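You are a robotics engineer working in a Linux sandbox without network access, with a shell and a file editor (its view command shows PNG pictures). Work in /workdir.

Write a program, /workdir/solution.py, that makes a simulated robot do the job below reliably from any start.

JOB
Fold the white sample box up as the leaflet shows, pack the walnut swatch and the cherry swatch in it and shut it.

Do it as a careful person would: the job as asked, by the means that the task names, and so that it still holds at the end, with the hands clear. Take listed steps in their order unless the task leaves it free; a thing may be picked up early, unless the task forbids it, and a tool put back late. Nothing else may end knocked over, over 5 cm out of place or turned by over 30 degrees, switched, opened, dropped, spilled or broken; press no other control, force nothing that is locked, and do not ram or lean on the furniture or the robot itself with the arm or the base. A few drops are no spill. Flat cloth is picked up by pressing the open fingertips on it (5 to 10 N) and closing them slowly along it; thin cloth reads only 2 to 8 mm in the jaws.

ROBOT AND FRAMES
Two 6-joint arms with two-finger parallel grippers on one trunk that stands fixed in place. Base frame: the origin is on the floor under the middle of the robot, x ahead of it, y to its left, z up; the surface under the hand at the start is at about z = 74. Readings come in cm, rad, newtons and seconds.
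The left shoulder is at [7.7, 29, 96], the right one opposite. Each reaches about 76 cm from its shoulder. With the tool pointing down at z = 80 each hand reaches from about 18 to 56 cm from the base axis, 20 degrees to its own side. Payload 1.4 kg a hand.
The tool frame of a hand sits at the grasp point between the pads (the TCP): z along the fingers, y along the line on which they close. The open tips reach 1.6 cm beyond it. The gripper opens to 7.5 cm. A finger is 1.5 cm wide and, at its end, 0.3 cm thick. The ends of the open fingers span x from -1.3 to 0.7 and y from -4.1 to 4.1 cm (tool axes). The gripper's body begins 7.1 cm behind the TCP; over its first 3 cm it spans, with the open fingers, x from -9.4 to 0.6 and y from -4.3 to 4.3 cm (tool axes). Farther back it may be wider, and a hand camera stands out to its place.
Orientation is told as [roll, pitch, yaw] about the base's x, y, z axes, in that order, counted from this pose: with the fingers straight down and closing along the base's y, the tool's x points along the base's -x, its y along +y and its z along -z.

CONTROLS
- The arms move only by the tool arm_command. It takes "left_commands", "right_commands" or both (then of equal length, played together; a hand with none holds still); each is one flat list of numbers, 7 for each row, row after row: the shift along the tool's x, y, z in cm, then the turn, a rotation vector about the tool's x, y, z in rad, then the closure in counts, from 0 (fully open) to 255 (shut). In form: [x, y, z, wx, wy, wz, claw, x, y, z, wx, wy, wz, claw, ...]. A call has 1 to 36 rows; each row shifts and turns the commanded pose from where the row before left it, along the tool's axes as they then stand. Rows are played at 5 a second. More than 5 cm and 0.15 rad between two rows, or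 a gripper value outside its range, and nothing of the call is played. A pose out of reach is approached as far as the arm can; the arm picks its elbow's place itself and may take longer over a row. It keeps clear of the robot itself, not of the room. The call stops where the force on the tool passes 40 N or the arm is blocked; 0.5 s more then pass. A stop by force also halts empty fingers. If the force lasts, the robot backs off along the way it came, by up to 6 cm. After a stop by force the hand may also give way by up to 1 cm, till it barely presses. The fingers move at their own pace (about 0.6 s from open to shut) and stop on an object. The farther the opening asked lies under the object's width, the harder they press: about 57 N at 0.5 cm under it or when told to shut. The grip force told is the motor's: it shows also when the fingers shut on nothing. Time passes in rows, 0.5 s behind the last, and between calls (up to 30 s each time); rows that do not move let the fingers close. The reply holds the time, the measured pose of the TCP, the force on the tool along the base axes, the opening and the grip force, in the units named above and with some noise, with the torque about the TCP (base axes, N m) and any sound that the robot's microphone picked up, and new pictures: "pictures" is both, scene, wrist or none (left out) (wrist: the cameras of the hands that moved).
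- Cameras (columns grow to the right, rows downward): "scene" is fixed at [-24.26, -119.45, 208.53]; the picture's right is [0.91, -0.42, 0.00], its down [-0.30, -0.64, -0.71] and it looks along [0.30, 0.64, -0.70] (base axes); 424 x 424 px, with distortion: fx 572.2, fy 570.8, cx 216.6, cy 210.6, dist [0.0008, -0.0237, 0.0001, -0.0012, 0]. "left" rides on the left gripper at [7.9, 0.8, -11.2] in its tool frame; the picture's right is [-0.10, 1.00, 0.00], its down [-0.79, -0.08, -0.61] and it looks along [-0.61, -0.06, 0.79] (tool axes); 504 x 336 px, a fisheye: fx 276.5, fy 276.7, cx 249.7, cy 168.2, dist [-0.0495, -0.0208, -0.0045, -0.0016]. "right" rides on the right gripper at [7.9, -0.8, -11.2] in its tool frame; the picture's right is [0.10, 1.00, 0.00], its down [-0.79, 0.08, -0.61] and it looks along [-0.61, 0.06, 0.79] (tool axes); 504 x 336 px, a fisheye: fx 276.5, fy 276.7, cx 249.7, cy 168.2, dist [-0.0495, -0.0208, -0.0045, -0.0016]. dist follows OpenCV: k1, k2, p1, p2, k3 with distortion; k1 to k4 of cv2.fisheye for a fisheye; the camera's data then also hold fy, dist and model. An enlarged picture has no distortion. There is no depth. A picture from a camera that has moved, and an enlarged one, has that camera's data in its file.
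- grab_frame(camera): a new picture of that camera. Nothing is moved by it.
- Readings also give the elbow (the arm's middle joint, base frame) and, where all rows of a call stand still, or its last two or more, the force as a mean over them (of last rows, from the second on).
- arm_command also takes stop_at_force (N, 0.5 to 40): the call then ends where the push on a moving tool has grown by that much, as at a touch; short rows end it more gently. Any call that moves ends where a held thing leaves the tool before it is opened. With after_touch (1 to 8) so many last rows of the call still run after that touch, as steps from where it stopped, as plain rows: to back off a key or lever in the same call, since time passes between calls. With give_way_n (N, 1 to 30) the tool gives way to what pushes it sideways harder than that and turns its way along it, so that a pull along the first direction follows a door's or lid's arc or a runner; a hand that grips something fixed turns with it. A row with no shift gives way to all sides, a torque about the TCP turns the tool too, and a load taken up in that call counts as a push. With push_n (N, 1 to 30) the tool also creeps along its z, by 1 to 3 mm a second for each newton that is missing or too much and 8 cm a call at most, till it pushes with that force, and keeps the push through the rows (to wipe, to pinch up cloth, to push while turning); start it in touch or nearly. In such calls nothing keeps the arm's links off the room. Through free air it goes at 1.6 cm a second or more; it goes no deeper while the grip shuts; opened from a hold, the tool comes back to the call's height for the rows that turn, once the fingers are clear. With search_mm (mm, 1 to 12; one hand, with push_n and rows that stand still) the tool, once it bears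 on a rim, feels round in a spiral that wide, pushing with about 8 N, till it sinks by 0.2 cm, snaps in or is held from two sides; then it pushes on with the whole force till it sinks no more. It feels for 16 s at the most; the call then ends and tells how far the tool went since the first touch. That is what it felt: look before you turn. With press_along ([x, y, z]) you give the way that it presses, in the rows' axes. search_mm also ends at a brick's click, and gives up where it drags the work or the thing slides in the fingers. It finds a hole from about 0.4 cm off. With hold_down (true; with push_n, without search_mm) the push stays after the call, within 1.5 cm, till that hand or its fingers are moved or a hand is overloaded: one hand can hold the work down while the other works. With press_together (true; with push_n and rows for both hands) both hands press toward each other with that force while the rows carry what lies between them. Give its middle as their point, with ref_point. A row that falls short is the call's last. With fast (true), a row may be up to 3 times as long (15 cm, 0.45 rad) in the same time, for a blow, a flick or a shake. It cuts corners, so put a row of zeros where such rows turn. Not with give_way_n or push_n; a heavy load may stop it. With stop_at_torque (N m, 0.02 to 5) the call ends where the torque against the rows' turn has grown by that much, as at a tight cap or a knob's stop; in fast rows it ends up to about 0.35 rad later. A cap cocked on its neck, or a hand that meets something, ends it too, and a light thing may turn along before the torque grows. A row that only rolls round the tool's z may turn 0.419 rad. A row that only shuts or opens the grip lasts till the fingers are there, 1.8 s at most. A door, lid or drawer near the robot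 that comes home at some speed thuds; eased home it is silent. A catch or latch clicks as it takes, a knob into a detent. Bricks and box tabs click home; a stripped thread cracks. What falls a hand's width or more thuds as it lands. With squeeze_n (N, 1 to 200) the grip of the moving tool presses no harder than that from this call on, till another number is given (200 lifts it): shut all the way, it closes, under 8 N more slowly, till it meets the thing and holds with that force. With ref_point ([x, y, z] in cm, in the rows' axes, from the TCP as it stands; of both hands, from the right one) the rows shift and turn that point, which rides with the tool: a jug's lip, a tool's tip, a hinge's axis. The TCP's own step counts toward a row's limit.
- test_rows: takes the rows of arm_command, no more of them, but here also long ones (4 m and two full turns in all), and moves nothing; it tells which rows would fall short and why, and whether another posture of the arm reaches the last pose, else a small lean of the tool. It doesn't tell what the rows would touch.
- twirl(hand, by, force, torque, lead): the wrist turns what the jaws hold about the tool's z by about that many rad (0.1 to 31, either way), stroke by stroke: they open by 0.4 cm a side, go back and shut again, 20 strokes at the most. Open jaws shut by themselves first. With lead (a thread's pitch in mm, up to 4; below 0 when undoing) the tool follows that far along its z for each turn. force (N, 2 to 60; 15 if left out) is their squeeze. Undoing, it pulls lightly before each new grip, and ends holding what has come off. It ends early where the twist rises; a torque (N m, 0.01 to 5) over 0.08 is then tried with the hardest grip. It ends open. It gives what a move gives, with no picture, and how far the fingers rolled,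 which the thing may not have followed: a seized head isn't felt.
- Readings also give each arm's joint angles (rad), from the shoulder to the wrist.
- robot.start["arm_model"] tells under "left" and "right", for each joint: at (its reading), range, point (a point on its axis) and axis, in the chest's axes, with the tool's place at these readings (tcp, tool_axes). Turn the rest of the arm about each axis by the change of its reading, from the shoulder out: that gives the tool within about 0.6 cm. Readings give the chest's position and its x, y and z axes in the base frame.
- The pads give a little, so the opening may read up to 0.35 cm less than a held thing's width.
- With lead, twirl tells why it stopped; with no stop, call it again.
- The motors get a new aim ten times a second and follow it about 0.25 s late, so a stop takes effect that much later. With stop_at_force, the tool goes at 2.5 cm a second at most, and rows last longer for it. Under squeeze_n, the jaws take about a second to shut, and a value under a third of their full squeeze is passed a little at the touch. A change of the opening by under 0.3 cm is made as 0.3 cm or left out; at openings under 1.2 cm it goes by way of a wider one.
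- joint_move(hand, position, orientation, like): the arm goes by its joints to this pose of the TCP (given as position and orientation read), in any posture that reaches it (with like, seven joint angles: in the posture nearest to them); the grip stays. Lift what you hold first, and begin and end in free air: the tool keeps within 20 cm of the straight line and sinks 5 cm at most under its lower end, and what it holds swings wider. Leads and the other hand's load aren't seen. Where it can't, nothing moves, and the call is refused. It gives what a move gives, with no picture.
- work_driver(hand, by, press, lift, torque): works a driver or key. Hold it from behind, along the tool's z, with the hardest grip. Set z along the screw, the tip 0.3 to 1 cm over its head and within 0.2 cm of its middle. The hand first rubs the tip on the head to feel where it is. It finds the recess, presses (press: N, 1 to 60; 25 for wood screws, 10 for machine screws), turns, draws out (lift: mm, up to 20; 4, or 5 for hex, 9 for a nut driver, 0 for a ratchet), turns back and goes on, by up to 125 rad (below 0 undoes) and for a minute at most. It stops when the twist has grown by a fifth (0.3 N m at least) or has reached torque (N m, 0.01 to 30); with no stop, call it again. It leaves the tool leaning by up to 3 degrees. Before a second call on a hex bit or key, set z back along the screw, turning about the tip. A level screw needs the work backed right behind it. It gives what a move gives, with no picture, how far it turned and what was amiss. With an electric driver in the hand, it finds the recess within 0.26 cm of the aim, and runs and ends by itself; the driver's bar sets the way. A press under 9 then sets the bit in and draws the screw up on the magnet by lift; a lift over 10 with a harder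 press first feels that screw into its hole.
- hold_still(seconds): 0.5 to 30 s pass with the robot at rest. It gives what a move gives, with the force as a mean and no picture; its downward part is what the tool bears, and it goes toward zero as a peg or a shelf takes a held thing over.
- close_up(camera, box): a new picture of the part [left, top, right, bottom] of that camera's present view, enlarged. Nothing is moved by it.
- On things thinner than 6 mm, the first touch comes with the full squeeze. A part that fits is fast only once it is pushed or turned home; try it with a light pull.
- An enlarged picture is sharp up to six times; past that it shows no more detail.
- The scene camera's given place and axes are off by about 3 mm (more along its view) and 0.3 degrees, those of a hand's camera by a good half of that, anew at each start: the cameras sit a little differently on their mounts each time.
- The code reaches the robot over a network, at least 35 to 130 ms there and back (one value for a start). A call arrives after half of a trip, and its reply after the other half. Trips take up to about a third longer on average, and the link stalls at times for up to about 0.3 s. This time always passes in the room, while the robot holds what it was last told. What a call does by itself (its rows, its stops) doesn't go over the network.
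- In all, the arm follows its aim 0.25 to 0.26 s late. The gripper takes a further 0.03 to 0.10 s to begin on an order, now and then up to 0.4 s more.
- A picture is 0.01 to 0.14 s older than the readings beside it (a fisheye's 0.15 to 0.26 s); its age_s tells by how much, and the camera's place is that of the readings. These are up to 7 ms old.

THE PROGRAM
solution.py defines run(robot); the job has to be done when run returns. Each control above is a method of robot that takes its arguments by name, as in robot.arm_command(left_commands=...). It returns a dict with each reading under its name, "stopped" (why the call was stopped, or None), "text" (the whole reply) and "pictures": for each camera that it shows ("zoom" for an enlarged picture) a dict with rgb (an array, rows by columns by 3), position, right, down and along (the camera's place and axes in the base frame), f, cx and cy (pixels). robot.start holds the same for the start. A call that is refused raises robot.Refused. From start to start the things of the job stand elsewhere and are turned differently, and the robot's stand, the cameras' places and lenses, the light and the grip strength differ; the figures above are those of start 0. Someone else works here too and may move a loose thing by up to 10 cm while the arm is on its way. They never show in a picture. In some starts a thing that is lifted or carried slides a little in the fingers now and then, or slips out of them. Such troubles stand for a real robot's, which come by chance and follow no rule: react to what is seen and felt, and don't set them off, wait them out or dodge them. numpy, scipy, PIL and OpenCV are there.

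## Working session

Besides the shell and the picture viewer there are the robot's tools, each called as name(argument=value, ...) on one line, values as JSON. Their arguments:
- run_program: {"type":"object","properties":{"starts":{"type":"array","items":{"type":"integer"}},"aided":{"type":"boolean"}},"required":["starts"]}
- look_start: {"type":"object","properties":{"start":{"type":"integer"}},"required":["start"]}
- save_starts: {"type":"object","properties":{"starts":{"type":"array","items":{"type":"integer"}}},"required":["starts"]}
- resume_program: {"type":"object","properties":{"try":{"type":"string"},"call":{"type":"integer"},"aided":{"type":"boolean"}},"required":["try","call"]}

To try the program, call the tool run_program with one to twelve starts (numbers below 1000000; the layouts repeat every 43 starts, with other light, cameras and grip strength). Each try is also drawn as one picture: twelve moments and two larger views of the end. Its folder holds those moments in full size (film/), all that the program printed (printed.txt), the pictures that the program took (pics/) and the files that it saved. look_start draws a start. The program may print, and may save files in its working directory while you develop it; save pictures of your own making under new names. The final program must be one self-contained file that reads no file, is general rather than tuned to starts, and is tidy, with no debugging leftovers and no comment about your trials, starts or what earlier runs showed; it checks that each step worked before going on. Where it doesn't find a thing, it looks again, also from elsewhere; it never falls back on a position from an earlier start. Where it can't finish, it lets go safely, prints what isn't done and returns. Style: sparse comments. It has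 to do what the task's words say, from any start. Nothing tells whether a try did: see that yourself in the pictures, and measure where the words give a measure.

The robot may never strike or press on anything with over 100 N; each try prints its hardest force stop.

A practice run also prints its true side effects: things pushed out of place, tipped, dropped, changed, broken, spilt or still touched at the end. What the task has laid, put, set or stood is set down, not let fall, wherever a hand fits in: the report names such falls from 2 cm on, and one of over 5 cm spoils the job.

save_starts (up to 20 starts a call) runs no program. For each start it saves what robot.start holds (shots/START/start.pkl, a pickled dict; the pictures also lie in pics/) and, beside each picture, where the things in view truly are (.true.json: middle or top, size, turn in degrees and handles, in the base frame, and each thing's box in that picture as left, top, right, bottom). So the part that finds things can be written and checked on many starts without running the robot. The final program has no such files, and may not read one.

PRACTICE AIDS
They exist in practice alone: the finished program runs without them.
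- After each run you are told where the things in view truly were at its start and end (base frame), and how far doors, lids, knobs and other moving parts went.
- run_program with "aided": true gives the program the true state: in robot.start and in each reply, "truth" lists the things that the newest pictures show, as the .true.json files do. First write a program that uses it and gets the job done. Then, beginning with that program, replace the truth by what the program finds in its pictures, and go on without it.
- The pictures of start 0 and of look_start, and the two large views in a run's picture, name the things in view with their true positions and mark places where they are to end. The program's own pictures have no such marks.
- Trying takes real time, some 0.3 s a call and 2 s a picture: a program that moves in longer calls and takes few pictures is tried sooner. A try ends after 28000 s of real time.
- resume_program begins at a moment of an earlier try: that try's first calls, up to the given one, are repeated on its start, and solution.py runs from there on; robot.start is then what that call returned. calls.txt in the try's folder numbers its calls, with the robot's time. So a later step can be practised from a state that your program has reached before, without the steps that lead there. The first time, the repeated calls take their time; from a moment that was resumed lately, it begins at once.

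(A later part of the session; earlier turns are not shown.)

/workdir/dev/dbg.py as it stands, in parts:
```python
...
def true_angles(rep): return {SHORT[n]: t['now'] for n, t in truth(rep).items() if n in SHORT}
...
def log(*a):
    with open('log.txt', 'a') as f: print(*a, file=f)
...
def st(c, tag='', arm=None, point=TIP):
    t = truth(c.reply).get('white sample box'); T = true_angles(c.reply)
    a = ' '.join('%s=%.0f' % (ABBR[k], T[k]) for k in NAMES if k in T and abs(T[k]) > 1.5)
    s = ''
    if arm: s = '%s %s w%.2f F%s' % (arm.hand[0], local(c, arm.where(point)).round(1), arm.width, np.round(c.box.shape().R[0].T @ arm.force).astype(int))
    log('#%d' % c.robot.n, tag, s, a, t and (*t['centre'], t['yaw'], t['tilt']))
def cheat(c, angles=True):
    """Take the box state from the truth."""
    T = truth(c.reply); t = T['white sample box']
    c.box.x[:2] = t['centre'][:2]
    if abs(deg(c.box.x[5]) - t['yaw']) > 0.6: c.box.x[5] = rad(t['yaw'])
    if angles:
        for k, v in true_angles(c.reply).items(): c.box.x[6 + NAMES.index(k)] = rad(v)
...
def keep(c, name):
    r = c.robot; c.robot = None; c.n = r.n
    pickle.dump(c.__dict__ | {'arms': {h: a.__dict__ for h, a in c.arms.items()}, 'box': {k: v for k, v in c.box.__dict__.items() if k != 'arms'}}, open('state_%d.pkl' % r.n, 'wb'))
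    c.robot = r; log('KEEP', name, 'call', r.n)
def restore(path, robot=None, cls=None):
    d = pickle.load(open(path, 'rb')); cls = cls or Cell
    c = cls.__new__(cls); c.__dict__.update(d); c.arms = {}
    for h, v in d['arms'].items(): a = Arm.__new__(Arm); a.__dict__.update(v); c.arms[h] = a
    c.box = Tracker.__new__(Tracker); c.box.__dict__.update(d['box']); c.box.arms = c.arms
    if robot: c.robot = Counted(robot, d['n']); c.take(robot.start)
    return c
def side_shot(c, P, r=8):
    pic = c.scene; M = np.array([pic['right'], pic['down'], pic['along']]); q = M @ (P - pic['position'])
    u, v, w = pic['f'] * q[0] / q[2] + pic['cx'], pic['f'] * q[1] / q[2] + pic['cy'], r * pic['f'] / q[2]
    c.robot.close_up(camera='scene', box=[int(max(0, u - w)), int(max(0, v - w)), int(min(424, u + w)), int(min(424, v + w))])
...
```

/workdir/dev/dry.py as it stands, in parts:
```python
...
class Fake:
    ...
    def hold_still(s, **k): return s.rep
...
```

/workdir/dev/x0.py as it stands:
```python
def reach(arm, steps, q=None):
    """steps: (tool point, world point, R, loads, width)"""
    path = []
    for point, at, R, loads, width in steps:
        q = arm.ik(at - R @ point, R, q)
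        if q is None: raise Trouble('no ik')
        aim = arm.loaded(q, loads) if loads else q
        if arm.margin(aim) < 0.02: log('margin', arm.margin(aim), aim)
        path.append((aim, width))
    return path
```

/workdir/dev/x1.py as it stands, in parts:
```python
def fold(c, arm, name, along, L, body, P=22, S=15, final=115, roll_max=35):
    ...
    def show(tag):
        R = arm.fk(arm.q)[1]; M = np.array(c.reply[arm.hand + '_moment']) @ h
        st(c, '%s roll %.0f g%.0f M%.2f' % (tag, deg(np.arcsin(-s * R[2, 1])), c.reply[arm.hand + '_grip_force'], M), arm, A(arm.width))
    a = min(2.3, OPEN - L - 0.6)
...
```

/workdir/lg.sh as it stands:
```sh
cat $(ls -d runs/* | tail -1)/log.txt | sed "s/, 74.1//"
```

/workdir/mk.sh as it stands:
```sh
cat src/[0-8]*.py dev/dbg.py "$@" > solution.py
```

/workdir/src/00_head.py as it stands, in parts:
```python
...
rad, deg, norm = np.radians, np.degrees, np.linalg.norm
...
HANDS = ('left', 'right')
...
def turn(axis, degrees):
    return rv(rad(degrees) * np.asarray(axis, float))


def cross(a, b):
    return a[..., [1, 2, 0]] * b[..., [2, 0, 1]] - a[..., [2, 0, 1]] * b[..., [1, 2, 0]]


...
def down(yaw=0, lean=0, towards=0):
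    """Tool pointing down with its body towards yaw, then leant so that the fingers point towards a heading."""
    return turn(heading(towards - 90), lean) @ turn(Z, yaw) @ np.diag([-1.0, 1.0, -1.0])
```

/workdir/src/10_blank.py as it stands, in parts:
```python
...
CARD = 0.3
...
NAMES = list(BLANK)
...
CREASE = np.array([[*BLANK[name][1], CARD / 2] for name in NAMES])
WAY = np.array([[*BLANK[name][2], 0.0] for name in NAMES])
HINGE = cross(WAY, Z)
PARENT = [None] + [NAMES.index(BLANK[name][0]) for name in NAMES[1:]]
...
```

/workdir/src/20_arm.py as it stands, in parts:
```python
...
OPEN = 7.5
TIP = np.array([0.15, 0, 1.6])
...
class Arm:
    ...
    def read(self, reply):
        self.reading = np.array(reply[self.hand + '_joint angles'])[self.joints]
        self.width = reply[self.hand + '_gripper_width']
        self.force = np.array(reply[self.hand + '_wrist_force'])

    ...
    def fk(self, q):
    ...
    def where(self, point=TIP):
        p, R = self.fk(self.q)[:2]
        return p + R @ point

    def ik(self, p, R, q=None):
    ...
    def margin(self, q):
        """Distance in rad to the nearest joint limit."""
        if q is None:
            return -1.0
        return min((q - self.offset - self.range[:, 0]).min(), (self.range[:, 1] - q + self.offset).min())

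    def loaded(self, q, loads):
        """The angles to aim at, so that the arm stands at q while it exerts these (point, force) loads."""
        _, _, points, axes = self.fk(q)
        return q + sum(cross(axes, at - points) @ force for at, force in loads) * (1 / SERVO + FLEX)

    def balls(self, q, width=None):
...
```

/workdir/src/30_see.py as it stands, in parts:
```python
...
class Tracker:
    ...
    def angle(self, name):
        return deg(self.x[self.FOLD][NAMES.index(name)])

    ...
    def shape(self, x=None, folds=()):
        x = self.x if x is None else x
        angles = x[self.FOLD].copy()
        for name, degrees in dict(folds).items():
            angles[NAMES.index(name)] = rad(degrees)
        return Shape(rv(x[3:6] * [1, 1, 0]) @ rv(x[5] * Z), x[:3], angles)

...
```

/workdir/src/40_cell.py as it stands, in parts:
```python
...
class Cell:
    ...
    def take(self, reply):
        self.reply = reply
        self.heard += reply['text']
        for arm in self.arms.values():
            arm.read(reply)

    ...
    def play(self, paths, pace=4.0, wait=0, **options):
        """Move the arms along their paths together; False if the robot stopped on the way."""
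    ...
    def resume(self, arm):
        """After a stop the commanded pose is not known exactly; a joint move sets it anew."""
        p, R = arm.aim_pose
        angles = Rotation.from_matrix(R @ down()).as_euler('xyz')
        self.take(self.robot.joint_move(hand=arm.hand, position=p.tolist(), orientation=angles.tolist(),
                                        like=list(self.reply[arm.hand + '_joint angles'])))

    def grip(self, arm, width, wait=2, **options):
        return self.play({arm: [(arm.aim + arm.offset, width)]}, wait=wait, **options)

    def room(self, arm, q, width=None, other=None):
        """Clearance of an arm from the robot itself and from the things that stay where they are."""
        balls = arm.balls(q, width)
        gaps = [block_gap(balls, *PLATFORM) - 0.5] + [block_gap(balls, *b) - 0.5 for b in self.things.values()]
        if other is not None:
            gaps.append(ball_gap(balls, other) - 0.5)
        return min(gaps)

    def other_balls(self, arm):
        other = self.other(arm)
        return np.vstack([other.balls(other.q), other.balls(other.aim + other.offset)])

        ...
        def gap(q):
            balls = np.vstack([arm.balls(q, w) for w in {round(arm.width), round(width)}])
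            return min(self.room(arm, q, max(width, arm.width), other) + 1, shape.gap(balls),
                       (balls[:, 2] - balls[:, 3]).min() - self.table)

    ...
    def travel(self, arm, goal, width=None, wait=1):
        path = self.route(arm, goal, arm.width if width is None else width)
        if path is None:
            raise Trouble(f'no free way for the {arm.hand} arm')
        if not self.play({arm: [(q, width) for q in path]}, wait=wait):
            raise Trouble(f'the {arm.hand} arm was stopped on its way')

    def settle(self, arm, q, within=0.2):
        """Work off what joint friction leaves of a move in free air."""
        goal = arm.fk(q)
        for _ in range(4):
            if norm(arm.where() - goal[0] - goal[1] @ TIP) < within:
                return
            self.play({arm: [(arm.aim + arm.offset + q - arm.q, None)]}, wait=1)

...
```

View /workdir/runs/023_start11/film.png

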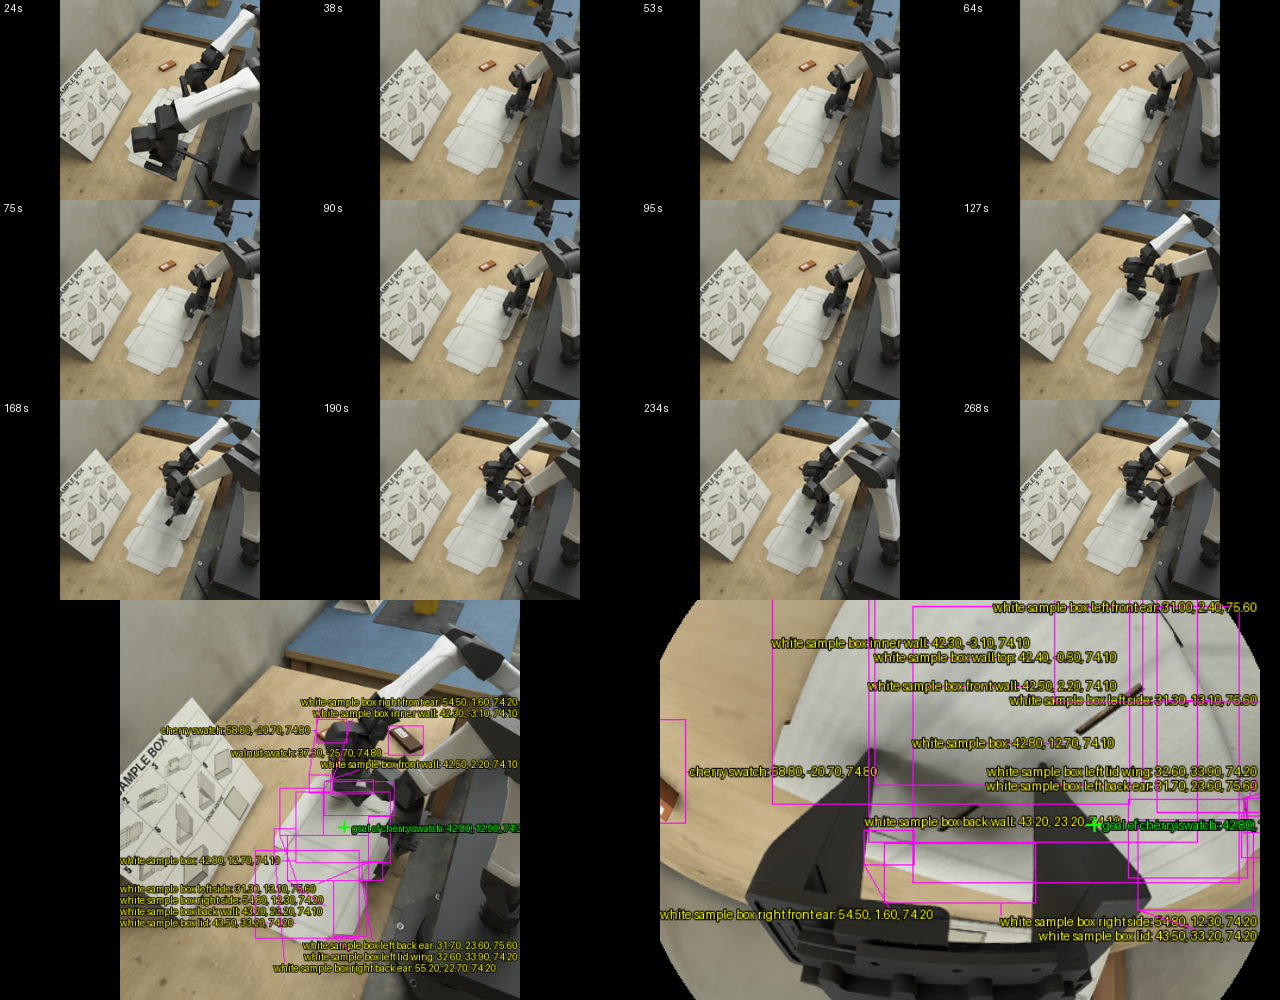

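```bash
cd /workdir
cat > dev/e14.py <<'E'
def run(robot):
    c = restore('/workdir/runs/022_start11/state_55.pkl', robot)
    L, Rr = c.arms['left'], c.arms['right']
    S = c.box.shape(); Bx = S.R[0]
    c.travel(L, reach(L, [(TIP, S.at('base', -16, 5, 9), Bx @ down(-90), 0, 0)])[0][0], 0)
    c.resume(L)
    at = S.at('base', 1, -10, 0.3); R = Bx @ down(30, 18, 30)
    q = reach(Rr, [(TIP, at + 2 * Z, R, 0, OPEN)])[0][0]
    c.travel(Rr, q, OPEN)
    c.play({Rr: reach(Rr, [(TIP, at, R, 0, OPEN), (TIP, at, R, [(at, -25 * Z)], OPEN)], q)}, pace=1.5); st(c, 'hold', Rr)
    v = 5
    Rt = lambda th: Bx @ down(-90, np.interp(th, [60, 170], [40, 15]), 0)
    P = lambda th, r=3.2: S.at('base', -9.65 - r * np.cos(rad(th)) - 0.3 * np.sin(rad(th)), v, 0.15 + r * np.sin(rad(th)) - 0.3 * np.cos(rad(th)))
    N = lambda th: Bx @ [np.sin(rad(th)), 0, np.cos(rad(th))]
    out = S.at('base', -15, v, 2.5)
    q = reach(L, [(TIP, out, Rt(0), 0, 0)])[0][0]
    log('room', c.room(L, q, 0, c.other_balls(L)))
    c.travel(L, q, 0); c.settle(L, q); st(c, 'ready', L)
    for top, hold in ((100, 0), (100, 30), (120, 0), (140, 0), (160, 0), (175, 0), (175, 30)):
        th0 = true_angles(c.reply).get('near side', 50)
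        ts = np.linspace(max(th0, 55), top, 12)
        arc = [(TIP, P(t), Rt(t), [(P(t), N(t) * 7 * min(1, (t - ts[0]) / 30))], 0) for t in ts]
        path = reach(L, [(TIP, out, Rt(0), 0, 0)] + arc, q)
        log('gap', min(c.room(L, p[0], 0, c.other_balls(L)) for p in path))
        c.play({L: path}, pace=2, wait=2); st(c, 'bent', L)
        if hold: c.take(c.robot.hold_still(seconds=hold)); st(c, 'held', L)
        back = reach(L, [(TIP, P(t), Rt(t), 0, 0) for t in np.arange(top, 69, -10)] + [(TIP, out, Rt(0), 0, 0)], q)
        c.play({L: back}, pace=3, wait=3); st(c, 'rest')
    c.take(c.robot.hold_still(seconds=30)); st(c, 'later')
    keep(c, 'law')
E
sh mk.sh dev/x0.py dev/e14.py; python3 - 022_start11/state_55.pkl < dev/dry.py; cat /tmp/dry/log.txt | head -20
```

```text
29
lines;
#59 hold r [ -6.4 -16.7  -8. ] w7.50 F[0 0 0] NS=50 (42.8, 12.7, 74.1, -2.0, 0)
room -1.4563144071609715
#60 ready l [-15.    5.    2.5] w0.00 F[ 1  0 -1] NS=50 (42.8, 12.7, 74.1, -2.0, 0)
gap -1.4563144071609715
#61 bent l [-6.   3.5  5.6] w0.00 F[ 1  0 -1] NS=50 (42.8, 12.7, 74.1, -2.0, 0)
#62 rest  NS=50 (42.8, 12.7, 74.1, -2.0, 0)
gap -1.4563144071609715
#63 bent l [-6.   3.5  5.6] w0.00 F[ 1  0 -1] NS=50 (42.8, 12.7, 74.1, -2.0, 0)
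#64 held l [-6.   3.5  5.6] w0.00 F[ 1  0 -1] NS=50 (42.8, 12.7, 74.1, -2.0, 0)
#65 rest  NS=50 (42.8, 12.7, 74.1, -2.0, 0)
gap -1.4563144071609715
#66 bent l [-5.7  3.8  4.4] w0.00 F[ 1  0 -1] NS=50 (42.8, 12.7, 74.1, -2.0, 0)
#67 rest  NS=50 (42.8, 12.7, 74.1, -2.0, 0)
gap -1.4563144071609715
#68 bent l [-6.   4.3  2.6] w0.00 F[ 1  0 -1] NS=50 (42.8, 12.7, 74.1, -2.0, 0)
#69 rest  NS=50 (42.8, 12.7, 74.1, -2.0, 0)
gap -1.4563144071609715
#70 bent l [-6.9  4.8  0.7] w0.00 F[ 1  0 -1] NS=50 (42.8, 12.7, 74.1, -2.0, 0)
#71 rest  NS=50 (42.8, 12.7, 74.1, -2.0, 0)
gap -1.4563144071609715
```

```bash
cd /workdir && sed -i 's/\[40, 15\]/[28, 15]/; s/S.at(.base., -15, v, 2.5)/S.at("base", -14.3, v, 2.2)/' dev/e14.py && sh mk.sh dev/x0.py dev/e14.py; python3 - 022_start11/state_55.pkl < dev/dry.py; cat /tmp/dry/log.txt | head -6
```

```text
3
lines;
#59 hold r [ -6.4 -16.7  -8. ] w7.50 F[0 0 0] NS=50 (42.8, 12.7, 74.1, -2.0, 0)
room 0.17643470913008974Traceback (most recent call last):
  File "<stdin>", line 35, in <module>
  File "/workdir/solution.py", line 724, in run
    c.travel(L, q, 0); c.settle(L, q); st(c, 'ready', L)
    ~~~~~~~~^^^^^^^^^
  File "/workdir/solution.py", line 602, in travel
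    raise Trouble(f'no free way for the {arm.hand} arm')
<run_path>.Trouble: no free way for the left arm
```

```bash
cd /workdir && python3 - <<'E'
s=open('dev/e14.py').read()
s=s.replace("    c.travel(L, q, 0); c.settle","    c.play({L: reach(L, [(TIP, S.at('base', -15.5, v, 3), Bx @ down(-90, 10, 0), 0, 0)], q) + [(q, 0)]}, wait=1); c.settle")
open('dev/e14.py','w').write(s)
E
sh mk.sh dev/x0.py dev/e14.py; python3 - 022_start11/state_55.pkl < dev/dry.py; cat /tmp/dry/log.txt | head -6
```

```text
29
lines;
#59 hold r [ -6.4 -16.7  -8. ] w7.50 F[0 0 0] NS=50 (42.8, 12.7, 74.1, -2.0, 0)
room 0.17643470913008974
#60 ready l [-14.3   5.    2.2] w0.00 F[ 1  0 -1] NS=50 (42.8, 12.7, 74.1, -2.0, 0)
gap 0.17643470913008974
#61 bent l [-5.3  3.5  5.6] w0.00 F[ 1  0 -1] NS=50 (42.8, 12.7, 74.1, -2.0, 0)
#62 rest  NS=50 (42.8, 12.7, 74.1, -2.0, 0)
```

resume_program(try="022_start11", call=55, aided=true)

```text
start 11: the program ran to its end; ended at 275 s after 22 calls; force stops 0; side effects: sample box is still touched; sample box inner is still touched; picture: runs/024_start11/film.png
truly, at the start (base frame, cm): white sample box middle [41.9, 12.7, 74.1], turned -3.0 degrees; walnut swatch middle [37.3, -25.7, 74.8], turned -38.0 degrees; white sample box inside top [41.9, 12.9, 74.3], turned -3.0 degrees; cherry swatch middle [58.8, -20.7, 74.8], turned 63.0 degrees; white sample box left side middle [29.9, 13.2, 74.1], turned to 0.0 degrees (shut 90.0, open 0.0); white sample box left front ear middle [29.5, 2.5, 74.1], turned to -0.0 degrees (shut 90.0, open 0.0); white sample box left back ear middle [30.4, 23.7, 74.1], turned to 0.0 degrees (shut 90.0, open 0.0); white sample box front wall middle [41.5, 2.2, 74.1], turned to -0.0 degrees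 (shut 90.0, open 0.0); white sample box back wall middle [42.4, 23.2, 74.1], turned to -0.0 degrees (shut 90.0, open 0.0); white sample box wall top middle [41.3, -0.5, 74.1], turned to -0.0 degrees (shut 90.0, open 0.0); white sample box inner wall middle [41.2, -3.2, 74.1], turned to 0.0 degrees (shut 90.0, open 0.0); white sample box left lid wing middle [31.9, 34.0, 74.1], turned to 0.0 degrees (shut 90.0, open 0.0); white sample box right side middle [53.9, 12.1, 74.1], turned to 0.0 degrees (shut 90.0, open 0.0); white sample box lid middle [42.8, 33.2, 74.1], turned to 0.0 degrees (shut 90.0, open 0.0); white sample box right front ear middle [53.4, 1.4, 74.1], turned to -0.0 degrees (shut 90.0, open 0.0); white sample box right back ear middle [54.4, 22.6, 74.1], turned to 0.0 degrees (shut 90.0, open 0.0)
truly, at the end (base frame, cm): white sample box middle [43.4, 12.7, 74.1], turned -4.0 degrees; walnut swatch middle [37.3, -25.7, 74.8], turned -38.0 degrees; white sample box inside top [43.4, 12.9, 74.3], turned -4.0 degrees; cherry swatch middle [58.8, -20.7, 74.8], turned 63.0 degrees; white sample box front wall middle [42.7, 2.2, 74.1], turned to 0.0 degrees (shut 90.0, open 0.0); white sample box wall top middle [42.5, -0.5, 74.1], turned to -0.5 degrees (shut 90.0, open 0.0); white sample box inner wall middle [42.3, -3.1, 74.1], turned to 0.5 degrees (shut 90.0, open 0.0); white sample box left side middle [32.0, 13.5, 75.7], turned to 40.3 degrees (shut 90.0, open 0.0); white sample box left back ear middle [32.7, 23.9, 75.7], turned to 0.1 degrees (shut 90.0, open 0.0); white sample box right front ear middle [54.7, 1.2, 74.2], turned to 0.4 degrees (shut 90.0, open 0.0); white sample box left front ear middle [31.3, 2.8, 75.7], turned to 0.0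 degrees (shut 90.0, open 0.0); white sample box right side middle [55.4, 11.9, 74.2], turned to 0.2 degrees (shut 90.0, open 0.0); white sample box back wall middle [44.1, 23.2, 74.2], turned to 0.0 degrees (shut 90.0, open 0.0); white sample box left lid wing middle [33.8, 34.2, 74.2], turned to 0.1 degrees (shut 90.0, open 0.0); white sample box lid middle [44.8, 33.2, 74.2], turned to -0.0 degrees (shut 90.0, open 0.0); white sample box right back ear middle [56.1, 22.3, 74.2], turned to 0.3 degrees (shut 90.0, open 0.0)
truly, parts that move: white sample box left side turns from 90 (shut) to 0 (open) degrees: 0 at the start, 0 to 53.2 on the way, 40.3 at the end; white sample box left front ear turns from 90 (shut) to 0 (open) degrees: -0 at the start, -0 to -0 on the way, 0 at the end; white sample box left back ear turns from 90 (shut) to 0 (open) degrees: 0 at the start, 0 to 0.1 on the way, 0.1 at the end; white sample box front wall turns from 90 (shut) to 0 (open) degrees: -0 at the start, -0 to 0.4 on the way, 0 at the end; white sample box back wall turns from 90 (shut) to 0 (open) degrees: -0 at the start, -0.1 to 0.1 on the way, 0 at the end; white sample box wall top turns from 90 (shut) to 0 (open) degrees: -0 at the start, -0.5 to -0 on the way, -0.5 at the end; white sample box inner wall turns from 90 (shut) to 0 (open) degrees: 0 at the start, 0 to 0.5 on the way, 0.5 at the end; white sample box left lid wing turns from 90 (shut) to 0 (open) degrees: 0 at the start, 0 to 0.2 on the way, 0.1 at the end
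```

```bash
cd /workdir && sh lg.sh
```

```text
#59 hold r [  1.  -10.3   0.1] w7.49 F[-1  0 25] NS=50 (42.8, 12.7, -2.0, 0)
room 0.17643470913008974
#60 ready l [-14.3   4.9   2.3] w0.00 F[0 0 0] NS=50 (42.8, 12.7, -2.0, 0)
gap 0.17643470913008974
#61 bent l [-5.4  3.5  5.8] w0.00 F[-1  1  1] NS=52 (42.8, 12.7, -2.0, 0)
#62 rest  NS=27 (42.8, 12.7, -2.0, 0)
gap 0.17643470913008974
#63 bent l [-5.4  3.5  5.7] w0.00 F[0 1 0] NS=39 (43.4, 12.7, -4.0, 0)
#64 held l [-5.3  3.4  5.8] w0.00 F[0 0 1] NS=39 (43.4, 12.7, -4.0, 0)
#65 rest  NS=39 (43.4, 12.7, -4.0, 0)
gap 0.17643470913008974
#66 bent l [-5.2  3.8  4.5] w0.00 F[0 2 0] NS=52 (43.4, 12.7, -4.0, 0)
#67 rest  NS=39 (43.4, 12.7, -4.0, 0)
gap 0.17643470913008974
#68 bent l [-5.8  4.1  2.8] w0.00 F[ 0 -1  0] NS=52 (43.4, 12.7, 74.2, -4.0, 0)
#69 rest  NS=39 (43.4, 12.7, -4.0, 0)
gap 0.17643470913008974
#70 bent l [-6.8  4.6  1.1] w0.00 F[-1  1  0] NS=53 (43.4, 12.7, 74.2, -4.0, 0)
#71 rest  NS=40 (43.4, 12.7, -4.0, 0)
gap 0.0405361245399849
#72 bent l [-7.3  4.8  0.2] w0.00 F[-2  0  4] NS=53 (43.4, 12.7, -4.0, 0)
#73 rest  NS=40 (43.4, 12.7, -4.0, 0)
gap 0.0405361245399849
#74 bent l [-7.6  4.9  0.2] w0.00 F[-2  0  4] NS=53 (43.4, 12.7, -4.0, 0)
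#75 held l [-7.4  4.9  0.3] w0.00 F[-3 -1  5] NS=53 (43.4, 12.7, -4.0, 0)
#76 rest  NS=40 (43.4, 12.7, -4.0, 0)
#77 later  NS=40 (43.4, 12.7, -4.0, 0)
KEEP law call 77
```

```bash
cd /workdir
cat > dev/e14.py <<'E'
def run(robot):
    c = restore('/workdir/runs/022_start11/state_55.pkl', robot)
    L, Rr = c.arms['left'], c.arms['right']
    S = c.box.shape(); Bx = S.R[0]; v = 0
    X = S.at('base', -9.65, v); h = Bx @ V
    R0 = Bx @ down(-90)
    def pose(roll, r, load=0, w=0):
        R = turn(h, roll) @ R0; P = X + turn(h, roll) @ Z * r
        return (TIP, P, R, [(P, -load * Z)] if load else 0, w)
    q = reach(L, [pose(0, 7, 0, OPEN)])[0][0]
    c.travel(L, q, OPEN); c.resume(L)
    for roll, hold in ((10, 0), (10, 30), (30, 0), (45, 0), (55, 0), (62, 0), (62, 30)):
        cheat(c); S = c.box.shape(); Bx = S.R[0]; X = S.at('base', -9.65, v); h = Bx @ V; R0 = Bx @ down(-90)
        r = 1.2 if roll < 40 else 2.8
        c.play({L: reach(L, [pose(0, 7, 0, OPEN), pose(0, r, 0, OPEN)], q)}, wait=1)
        c.grip(L, 0, squeeze_n=40); st(c, 'shut', L)
        c.play({L: reach(L, [pose(a, r, 2) for a in np.linspace(0, roll, 6)], q)}, pace=3, wait=2); st(c, 'bent %d M%.2f' % (roll, np.array(c.reply['left_moment']) @ h), L)
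        if hold: c.take(c.robot.hold_still(seconds=hold)); st(c, 'held M%.2f' % (np.array(c.reply['left_moment']) @ h), L)
        c.play({L: reach(L, [pose(a, r, 1) for a in np.linspace(roll, 0, 6)] + [pose(0, r, 0, OPEN), pose(0, 7, 0, OPEN)], q)}, pace=3, wait=2); st(c, 'rest')
    c.take(c.robot.hold_still(seconds=30)); st(c, 'later')
    keep(c, 'law')
E
sh mk.sh dev/x0.py dev/e14.py; python3 - 022_start11/state_55.pkl < dev/dry.py; cat /tmp/dry/log.txt | head -6
```

```text
20
lines;
margin -0.2219255862636837 [ 0.48  1.38  0.7   1.76  1.26 -1.25]
   !! LIMIT left [ 0.48  1.38  0.7   1.76  1.28 -1.2 ]
margin -0.24047185940903332 [ 0.48  1.38  0.7   1.78  1.26 -1.25]
   !! LIMIT left [ 0.49  1.25  0.89  1.63  1.3  -1.17]
margin -0.18320996539397377 [ 0.49  1.35  0.76  1.72  1.27 -1.24]
#59 shut l [-9.7  0.   1.3] w0.00 F[ 1  0 -1] NS=50 (42.8, 12.7, 74.1, -2.0, 0)
#60 bent 10 M0.02 l [-9.5 -0.1  0.9] w0.00 F[ 1  0 -1] NS=50 (42.8, 12.7, 74.1, -2.0, 0)
#61 rest  NS=50 (42.8, 12.7, 74.1, -2.0, 0)
#63 shut l [-9.7  0.   1.3] w0.00 F[ 1  0 -1] NS=50 (42.8, 12.7, 74.1, -2.0, 0)
#64 bent 10 M0.02 l [-9.5 -0.1  0.9] w0.00 F[ 1  0 -1] NS=50 (42.8, 12.7, 74.1, -2.0, 0)
#65 held M0.02 l [-9.5 -0.1  0.9] w0.00 F[ 1  0 -1] NS=50 (42.8, 12.7, 74.1, -2.0, 0)Traceback (most recent call last):
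  File "<stdin>", line 35, in <module>
  File "/workdir/solution.py", line 723, in run
    c.play({L: reach(L, [pose(a, r, 2) for a in np.linspace(0, roll, 6)], q)}, pace=3, wait=2); st(c, 'bent %d M%.2f' % (roll, np.array(c.reply['left_moment']) @ h), L)
               ~~~~~^^^^^^^^^^^^^^^^^^^^^^^^^^^^^^^^^^^^^^^^^^^^^^^^^^^^^^^^
  File "/workdir/solution.py", line 702, in reach
    if q is None: raise Trouble('no ik')
                  ^^^^^^^^^^^^^^^^^^^^^^
<run_path>.Trouble: no ik
```

resume_program(try="022_start11", call=55, aided=true)

```text
start 11: the program crashed; ended at 189 s after 17 calls; force stops 0; side effects: sample box left side is still touched; picture: runs/025_start11/film.png
truly, at the start (base frame, cm): white sample box middle [41.9, 12.7, 74.1], turned -3.0 degrees; walnut swatch middle [37.3, -25.7, 74.8], turned -38.0 degrees; white sample box inside top [41.9, 12.9, 74.3], turned -3.0 degrees; cherry swatch middle [58.8, -20.7, 74.8], turned 63.0 degrees; white sample box left side middle [29.9, 13.2, 74.1], turned to 0.0 degrees (shut 90.0, open 0.0); white sample box left front ear middle [29.5, 2.5, 74.1], turned to -0.0 degrees (shut 90.0, open 0.0); white sample box left back ear middle [30.4, 23.7, 74.1], turned to 0.0 degrees (shut 90.0, open 0.0); white sample box front wall middle [41.5, 2.2, 74.1], turned to -0.0 degrees (shut 90.0, open 0.0); white sample box back wall middle [42.4, 23.2, 74.1], turned to -0.0 degrees (shut 90.0, open 0.0); white sample box wall top middle [41.3, -0.5, 74.1], turned to -0.0 degrees (shut 90.0, open 0.0); white sample box inner wall middle [41.2, -3.2, 74.1], turned to 0.0 degrees (shut 90.0, open 0.0); white sample box left lid wing middle [31.9, 34.0, 74.1], turned to 0.0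 degrees (shut 90.0, open 0.0); white sample box right side middle [53.9, 12.1, 74.1], turned to 0.0 degrees (shut 90.0, open 0.0); white sample box lid middle [42.8, 33.2, 74.1], turned to 0.0 degrees (shut 90.0, open 0.0); white sample box right front ear middle [53.4, 1.4, 74.1], turned to -0.0 degrees (shut 90.0, open 0.0); white sample box right back ear middle [54.4, 22.6, 74.1], turned to 0.0 degrees (shut 90.0, open 0.0)
truly, at the end (base frame, cm): white sample box middle [51.1, 12.9, 74.2], turned 1.0 degrees; walnut swatch middle [37.3, -25.7, 74.8], turned -38.0 degrees; white sample box inside top [51.1, 13.1, 74.3], turned 1.0 degrees; cherry swatch middle [58.8, -20.7, 74.8], turned 63.0 degrees; white sample box left side middle [41.2, 12.9, 76.5], turned to 85.6 degrees (shut 90.0, open 0.0); white sample box left back ear middle [41.1, 23.3, 76.5], turned to 0.1 degrees (shut 90.0, open 0.0); white sample box left front ear middle [41.3, 2.1, 76.5], turned to 0.0 degrees (shut 90.0, open 0.0); white sample box back wall middle [51.0, 23.5, 74.2], turned to 0.2 degrees (shut 90.0, open 0.0); white sample box front wall middle [51.2, 2.4, 74.2], turned to 0.2 degrees (shut 90.0, open 0.0); white sample box wall top middle [51.2, -0.3, 74.2], turned to 0.0 degrees (shut 90.0, open 0.0); white sample box inner wall middle [51.2, -2.9, 74.2], turned to 0.0 degrees (shut 90.0, open 0.0); white sample box left lid wing middle [39.8, 33.7, 74.2], turned to 0.2 degrees (shut 90.0, open 0.0); white sample box right side middle [63.1, 13.1, 74.2], turned to 0.2 degrees (shut 90.0, open 0.0); white sample box lid middle [50.9, 33.5, 74.2], turned to -0.0 degrees (shut 90.0, open 0.0); white sample box right back ear middle [62.9, 23.5, 74.2], turned to 0.3 degrees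 (shut 90.0, open 0.0); white sample box right front ear middle [63.2, 2.3, 74.2], turned to 0.3 degrees (shut 90.0, open 0.0)
truly, parts that move: white sample box left side turns from 90 (shut) to 0 (open) degrees: 0 at the start, 0 to 114.8 on the way, 85.6 at the end; white sample box left front ear turns from 90 (shut) to 0 (open) degrees: -0 at the start, -0 to -0 on the way, 0 at the end; white sample box left back ear turns from 90 (shut) to 0 (open) degrees: 0 at the start, 0 to 0.1 on the way, 0.1 at the end; white sample box front wall turns from 90 (shut) to 0 (open) degrees: -0 at the start, -0 to 0.4 on the way, 0.2 at the end; white sample box back wall turns from 90 (shut) to 0 (open) degrees: -0 at the start, -0 to 0.2 on the way, 0.2 at the end; white sample box wall top turns from 90 (shut) to 0 (open) degrees: -0 at the start, -0 to -0 on the way, 0 at the end; white sample box inner wall turns from 90 (shut) to 0 (open) degrees: 0 at the start, 0 to 0 on the way, 0 at the end; white sample box left lid wing turns from 90 (shut) to 0 (open) degrees: 0 at the start, 0 to 0.2 on the way, 0.2 at the end
Traceback (most recent call last):
  File "solution.py", line 723, in run
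    c.play({L: reach(L, [pose(a, r, 2) for a in np.linspace(0, roll, 6)], q)}, pace=3, wait=2); st(c, 'bent %d M%.2f' % (roll, np.array(c.reply['left_moment']) @ h), L)
               ~~~~~^^^^^^^^^^^^^^^^^^^^^^^^^^^^^^^^^^^^^^^^^^^^^^^^^^^^^^^^
  File "solution.py", line 702, in reach
    if q is None: raise Trouble('no ik')
                  ^^^^^^^^^^^^^^^^^^^^^^
<run_path>.Trouble: no ik
```

```bash
cd /workdir && sh lg.sh
```

```text
#59 shut l [-8.1 -0.5  2.5] w0.22 F[0 0 6] NS=86 (44.8, 12.6, -1.0, 0)
#60 bent 10 M-0.17 l [-7.8 -0.4  2.5] w0.22 F[0 0 6] NS=95 (44.8, 12.6, -1.0, 0)
#61 rest  NS=50 (45.0, 12.7, -1.0, 0)
#63 shut l [-7.3 -0.3  3.4] w0.22 F[ 1 -1  8] NS=84 (47.9, 12.8, 0.0, 0)
#64 bent 10 M-0.21 l [-6.9 -0.2  3.4] w0.22 F[ 0  0 11] NS=93 (47.9, 12.8, 0.0, 0)
#65 held M-0.19 l [-7.  -0.2  3.4] w0.22 F[ 0  0 10] NS=93 (47.9, 12.8, 0.0, 0)
#66 rest  NS=50 (48.0, 12.8, 0.0, 0)
#68 shut l [-8.2 -0.5  2.5] w0.22 F[2 0 5] NS=86 (49.9, 12.7, 0.0, 0)
#69 bent 30 M-0.16 l [-7.4 -0.1  2.4] w0.22 F[0 0 6] NS=115 (49.7, 12.7, 0.0, 0)
#70 rest  NS=59 (49.3, 13.1, 0.0, 0)
#72 shut l [-8.5 -0.2  4.1] w0.22 F[1 0 2] NS=86 (51.1, 12.9, 74.2, 1.0, 0)
```

```bash
cd /workdir
cat > dev/x2.py <<'E'
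def solve(arm, steps, q=None):
    path, poses = [], []
    for point, at, R, loads, width in steps:
        q = arm.ik(at - R @ point, R, q)
        if q is None: return None
        path.append((arm.loaded(q, loads) if loads else q, width)); poses.append(q)
    return path, poses
def merit(c, arm, steps, other=None, skip=None):
    r = solve(arm, steps)
    if r is None: return -99
    S = c.box.shape(); best = 9
    for (aim, w), q in zip(*r):
        best = min(best, 10 * arm.margin(aim), 10 * arm.margin(q), c.room(arm, aim, w, other), c.room(arm, q, w, other))
        if skip is not None: best = min(best, S.gap(arm.balls(q, w), skip) + 0.5)
    return best
class Grip:
    """Hand across a crease: finger A on the parent, B outside."""
    def __init__(s, c, arm, name, along, body, pitch):
        s.c, s.arm, s.name, s.along, s.body, s.pitch = c, arm, name, along, body, pitch; s.frame()
    def frame(s):
        i = NAMES.index(s.name); sh = s.c.box.shape(); Rp, tp = sh.R[PARENT[i]], sh.t[PARENT[i]]
        s.X = Rp @ (CREASE[i] * np.abs(WAY[i]) + s.along * np.abs(HINGE[i]) + CARD / 2 * Z) + tp
        s.d, s.h = Rp @ WAY[i], Rp @ HINGE[i]
        b = s.h * s.body; s.R0 = turn(cross(b, Z), s.pitch) @ down(deg(np.arctan2(b[1], b[0]))); s.s = np.sign(-s.d @ s.R0[:, 1])
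        s.low = np.array([0.55 * np.sign(-s.R0[2, 0]) * (abs(s.pitch) > 3), 0, 0])
    def A(s, w): return TIP + s.low + [0, s.s * w / 2, 0]
    def R(s, roll): return turn(s.h, roll) @ s.R0
    def step(s, at, roll, w, loads=0, cmd=None): return (s.A(w), at, s.R(roll), loads, w if cmd is None else cmd)
    def show(s, tag):
        arm = s.arm; R = arm.fk(arm.q)[1]; M = np.array(s.c.reply[arm.hand + '_moment']) @ s.h
        st(s.c, '%s roll %.0f g%.0f M%.2f' % (tag, deg(np.arcsin(-s.s * R[2, 1])), s.c.reply[arm.hand + '_grip_force'], M), arm, s.A(arm.width))
def pick(c, name, alongs, hands=HANDS, roll=35):
    out = []
    for h in hands:
        for body in (1, -1):
            for pitch in (0, -15, 15, -28, 28):
                for along in alongs:
                    g = Grip(c, c.arms[h], name, along, body, pitch); at = g.X - 3 * g.d
                    m = merit(c, g.arm, [g.step(at + 5 * Z, 0, OPEN), g.step(at, -3, OPEN, [(at, -25 * Z)]), g.step(at, roll / 2, 6), g.step(at, roll, 4, [(at, -25 * Z)])])
                    out.append((min(m, 1.2) - abs(pitch) / 40 - abs(along - np.mean(alongs)) / 50, m, g))
    out.sort(key=lambda t: -t[0]); _, m, g = out[0]
    log('pick', name, g.arm.hand, g.body, g.pitch, g.along, '%.2f' % m); return g
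def over(g, L, top=30, P=25, S=25):
    c, arm = g.c, g.arm; g.frame(); th = rad(c.box.angle(g.name))
    a = min(OPEN - L * np.cos(th) - CARD * np.sin(th), L - 0.5)
    at = g.X - a * g.d + CARD / 2 * Z
    q = reach(arm, [g.step(at + 1.0 * g.d + (L + 1.5) * Z, 0, OPEN)])[0][0]
    c.travel(arm, q, OPEN); c.settle(arm, q)
    path = reach(arm, [g.step(at + 1.0 * g.d + 0.9 * Z, 0, OPEN), g.step(at + 0.7 * Z, 2, OPEN)], q)
    c.play({arm: path}, pace=2.5, wait=1); c.settle(arm, path[-1][0]); g.show('in')
    c.play({arm: reach(arm, [g.step(at, 2, OPEN), g.step(at, 4, OPEN, [(at, -P * Z)])], q)}, pace=1.5); g.show('down')
    at = arm.where(g.A(OPEN)); at[2] = g.X[2] + CARD / 2
    w1 = a / np.cos(rad(top)) + 0.5
    for part in ([(np.interp(f, [0, 1], [4, top]), np.interp(f, [0, 1], [OPEN, w1])) for f in np.linspace(0, 1, 6)[1:]], [(top, w) for w in np.linspace(w1, 3, 5)[1:]], [(top, w) for w in np.linspace(3, 1.3, 4)[1:]]):
        c.play({arm: reach(arm, [g.step(at, r, w, [(at, -P * Z)]) for r, w in part], q)}, pace=3, wait=1, squeeze_n=S); g.show('close')
    return at, q
def release(g, at, q, L, top=30):
    c, arm = g.c, g.arm
    c.play({arm: reach(arm, [g.step(at, top, 4, [(at, -15 * Z)]), g.step(at, top - 10, OPEN, [(at, -5 * Z)]), g.step(at + Z, 10, OPEN), g.step(at + (L + 2) * Z, 0, OPEN)], q)}, pace=3, wait=2, squeeze_n=200); g.show('free')
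E
cat > dev/e15.py <<'E'
def run(robot):
    c = restore('/workdir/runs/022_start11/state_55.pkl', robot)
    cheat(c)
    g = pick(c, 'near side', (-4, 0, 4), ['left'], 30)
    c.travel(g.arm, reach(g.arm, [g.step(g.X - 3 * g.d + 7 * Z, 0, OPEN)])[0][0], OPEN); c.resume(g.arm)
    at, q = over(g, 4.72); side_shot(c, at)
    release(g, at, q, 4.72); cheat(c)
    keep(c, 'over')
    at, q = over(g, 4.72); c.take(c.robot.hold_still(seconds=30)); g.show('held')
    release(g, at, q, 4.72)
E
sh mk.sh dev/x0.py dev/x2.py dev/e15.py; python3 - 022_start11/state_55.pkl < dev/dry.py; cat /tmp/dry/log.txt | head -12
```

```text
16
lines;
pick near side left -1 0 0 2.36
#59 in roll 2 g0 M0.02 l [-5.4  0.   1. ] w7.50 F[ 1  0 -1] NS=50 (42.8, 12.7, 74.1, -2.0, 0)
#60 down roll 15 g0 M0.02 l [-10.7   0.6  -4.6] w7.50 F[ 1  0 -1] NS=50 (42.8, 12.7, 74.1, -2.0, 0)
#61 close roll 21 g0 M0.02 l [-7.3 -1.8 -5.8] w5.35 F[ 1  0 -1] NS=50 (42.8, 12.7, 74.1, -2.0, 0)
#62 close roll 19 g0 M0.02 l [-6.7 -1.8 -6.3] w3.00 F[ 1  0 -1] NS=50 (42.8, 12.7, 74.1, -2.0, 0)
#63 close roll 18 g0 M0.02 l [-6.3 -1.7 -6.6] w1.29 F[ 1  0 -1] NS=50 (42.8, 12.7, 74.1, -2.0, 0)
#65 free roll -0 g0 M0.02 l [-10.7   0.6   7. ] w7.50 F[ 1  0 -1] NS=50 (42.8, 12.7, 74.1, -2.0, 0)
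KEEP over call 65
#67 in roll 2 g0 M0.02 l [-5.4  0.   1. ] w7.50 F[ 1  0 -1] NS=50 (42.8, 12.7, 74.1, -2.0, 0)
#68 down roll 15 g0 M0.02 l [-10.7   0.6  -4.6] w7.50 F[ 1  0 -1] NS=50 (42.8, 12.7, 74.1, -2.0, 0)
#69 close roll 21 g0 M0.02 l [-7.3 -1.8 -5.8] w5.35 F[ 1  0 -1] NS=50 (42.8, 12.7, 74.1, -2.0, 0)
#70 close roll 19 g0 M0.02 l [-6.7 -1.8 -6.3] w3.00 F[ 1  0 -1] NS=50 (42.8, 12.7, 74.1, -2.0, 0)
```

resume_program(try="022_start11", call=55, aided=true)

```text
start 11: the program ran to its end; ended at 181 s after 21 calls; force stops 0; side effects: none; picture: runs/026_start11/film.png
truly, at the start (base frame, cm): white sample box middle [41.9, 12.7, 74.1], turned -3.0 degrees; walnut swatch middle [37.3, -25.7, 74.8], turned -38.0 degrees; white sample box inside top [41.9, 12.9, 74.3], turned -3.0 degrees; cherry swatch middle [58.8, -20.7, 74.8], turned 63.0 degrees; white sample box left side middle [29.9, 13.2, 74.1], turned to 0.0 degrees (shut 90.0, open 0.0); white sample box left front ear middle [29.5, 2.5, 74.1], turned to -0.0 degrees (shut 90.0, open 0.0); white sample box left back ear middle [30.4, 23.7, 74.1], turned to 0.0 degrees (shut 90.0, open 0.0); white sample box front wall middle [41.5, 2.2, 74.1], turned to -0.0 degrees (shut 90.0, open 0.0); white sample box back wall middle [42.4, 23.2, 74.1], turned to -0.0 degrees (shut 90.0, open 0.0); white sample box wall top middle [41.3, -0.5, 74.1], turned to -0.0 degrees (shut 90.0, open 0.0); white sample box inner wall middle [41.2, -3.2, 74.1], turned to 0.0 degrees (shut 90.0, open 0.0); white sample box left lid wing middle [31.9, 34.0, 74.1], turned to 0.0 degrees (shut 90.0, open 0.0); white sample box right side middle [53.9, 12.1, 74.1], turned to 0.0 degrees (shut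 90.0, open 0.0); white sample box lid middle [42.8, 33.2, 74.1], turned to 0.0 degrees (shut 90.0, open 0.0); white sample box right front ear middle [53.4, 1.4, 74.1], turned to -0.0 degrees (shut 90.0, open 0.0); white sample box right back ear middle [54.4, 22.6, 74.1], turned to 0.0 degrees (shut 90.0, open 0.0)
truly, at the end (base frame, cm): white sample box middle [43.5, 12.8, 74.2], turned -1.0 degrees; walnut swatch middle [37.3, -25.7, 74.8], turned -38.0 degrees; white sample box inside top [43.5, 13.0, 74.3], turned -1.0 degrees; cherry swatch middle [58.8, -20.7, 74.8], turned 63.0 degrees; white sample box left side middle [33.6, 13.1, 76.5], turned to 83.9 degrees (shut 90.0, open 0.0); white sample box left back ear middle [33.9, 23.5, 76.5], turned to 1.1 degrees (shut 90.0, open 0.0); white sample box left front ear middle [33.4, 2.3, 76.5], turned to 0.9 degrees (shut 90.0, open 0.0); white sample box back wall middle [43.7, 23.4, 74.2], turned to -0.0 degrees (shut 90.0, open 0.0); white sample box front wall middle [43.2, 2.3, 74.2], turned to 0.2 degrees (shut 90.0, open 0.0); white sample box wall top middle [43.2, -0.4, 74.2], turned to -0.1 degrees (shut 90.0, open 0.0); white sample box inner wall middle [43.1, -3.0, 74.2], turned to -0.0 degrees (shut 90.0, open 0.0); white sample box left lid wing middle [33.0, 33.9, 74.2], turned to 0.1 degrees (shut 90.0, open 0.0); white sample box right side middle [55.5, 12.6, 74.2], turned to 0.3 degrees (shut 90.0, open 0.0); white sample box lid middle [44.0, 33.4, 74.1], turned to -0.0 degrees (shut 90.0, open 0.0); white sample box right back ear middle [55.7, 23.0, 74.2], turned to 0.3 degrees (shut 90.0, open 0.0); white sample box right front ear middle [55.2, 1.8, 74.2], turned to 0.6 degrees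 (shut 90.0, open 0.0)
truly, parts that move: white sample box left side turns from 90 (shut) to 0 (open) degrees: 0 at the start, 0 to 141.5 on the way, 83.9 at the end; white sample box left front ear turns from 90 (shut) to 0 (open) degrees: -0 at the start, -14.7 to 0.9 on the way, 0.9 at the end; white sample box left back ear turns from 90 (shut) to 0 (open) degrees: 0 at the start, -14.7 to 1.1 on the way, 1.1 at the end; white sample box front wall turns from 90 (shut) to 0 (open) degrees: -0 at the start, -0 to 0.5 on the way, 0.2 at the end; white sample box back wall turns from 90 (shut) to 0 (open) degrees: -0 at the start, -0 to 0.2 on the way, -0 at the end; white sample box wall top turns from 90 (shut) to 0 (open) degrees: -0 at the start, -0.1 to -0 on the way, -0.1 at the end; white sample box inner wall turns from 90 (shut) to 0 (open) degrees: 0 at the start, 0 to 0 on the way, -0 at the end; white sample box left lid wing turns from 90 (shut) to 0 (open) degrees: 0 at the start, 0 to 0.2 on the way, 0.1 at the end
```

```bash
cd /workdir && sh lg.sh
```

```text
pick near side left -1 0 0 2.36
#60 in roll 2 g0 M-0.02 l [-5.5  0.   0.9] w7.49 F[-2  0  0] NS=49 (43.0, 12.7, -2.0, 0)
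#61 down roll 4 g0 M-0.96 l [-5.5 -0.3  0.3] w7.46 F[-1 -1 24] NS=49 (43.1, 12.7, -2.0, 0)
#62 close roll 30 g0 M-0.53 l [-5.7 -0.1  0.4] w5.31 F[-2  0 25] NS=98 (43.0, 12.7, -2.0, 0)
#63 close roll 30 g0 M-0.09 l [-5.9 -0.1  0.4] w2.93 F[-2  1 25] NS=134 (43.0, 12.7, -2.0, 0)
#64 close roll 35 g6 M0.32 l [-7.6 -0.   0.6] w1.42 F[ 1 -2 23] NS=139 NFE=-9 NBE=-9 (43.0, 12.7, -2.0, 0)
#66 free roll 1 g0 M0.01 l [-5.6 -0.2  6.6] w7.50 F[ 2 -1  0] NS=74 (43.3, 12.8, 74.2, -1.0, 0)
KEEP over call 66
#70 in roll 2 g0 M0.00 l [-5.3  0.   1.1] w7.50 F[-1  1  0] NS=74 (43.3, 12.8, 74.2, -1.0, 0)
#71 down roll 4 g0 M-0.97 l [-5.4 -0.2  0.3] w7.49 F[-2 -1 24] NS=74 (43.3, 12.8, -1.0, 0)
#72 close roll 30 g0 M-0.49 l [-5.7 -0.1  0.4] w5.33 F[-3  1 24] NS=102 (43.3, 12.8, -1.0, 0)
#73 close roll 30 g5 M-0.20 l [-5.7 -0.1  0.5] w3.07 F[-2  0 24] NS=137 NFE=-4 NBE=-4 (43.3, 12.8, -1.0, 0)
#74 close roll 35 g7 M0.28 l [-7.7 -0.   0.6] w1.46 F[-4  2 25] NS=142 NFE=-14 NBE=-14 (43.3, 12.8, -1.0, 0)
#75 held roll 35 g7 M0.23 l [-7.7 -0.   0.5] w1.46 F[-2  0 24] NS=142 NFE=-15 NBE=-15 (43.3, 12.8, -1.0, 0)
#76 free roll 1 g0 M-0.01 l [-5.4 -0.2  6.7] w7.46 F[1 0 0] NS=84 (43.5, 12.8, 74.2, -1.0, 0)
```

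```bash
cd /workdir
python3 - <<'E'
s=open('dev/x2.py').read()
s=s.replace("def over(g, L, top=30, P=25, S=25):","def over(g, L, top=30, P=25, S=25, end=1.3):")
s=s.replace("[(top, w) for w in np.linspace(w1, 3, 5)[1:]], [(top, w) for w in np.linspace(3, 1.3, 4)[1:]]):","[(top, w) for w in np.linspace(w1, end, 7)[1:]]):")
open('dev/x2.py','w').write(s)
E
cat > dev/e15.py <<'E'
def run(robot):
    c = restore('/workdir/runs/026_start11/state_66.pkl', robot)
    g = pick(c, 'near side', (-4, 0, 4), ['left'], 30)
    for holds in (0, 0, 0, 0.3, 1, 1, 3, 3):
        cheat(c)
        at, q = over(g, 4.72, end=2.9)
        for k in range(int(np.ceil(holds))): c.take(c.robot.hold_still(seconds=30 * min(1, holds)))
        g.show('held %s' % holds)
        release(g, at, q, 4.72)
    c.take(c.robot.hold_still(seconds=30)); c.take(c.robot.hold_still(seconds=30)); st(c, 'later')
    keep(c, 'x')
E
sh mk.sh dev/x0.py dev/x2.py dev/e15.py
```

```text
(no output)
```

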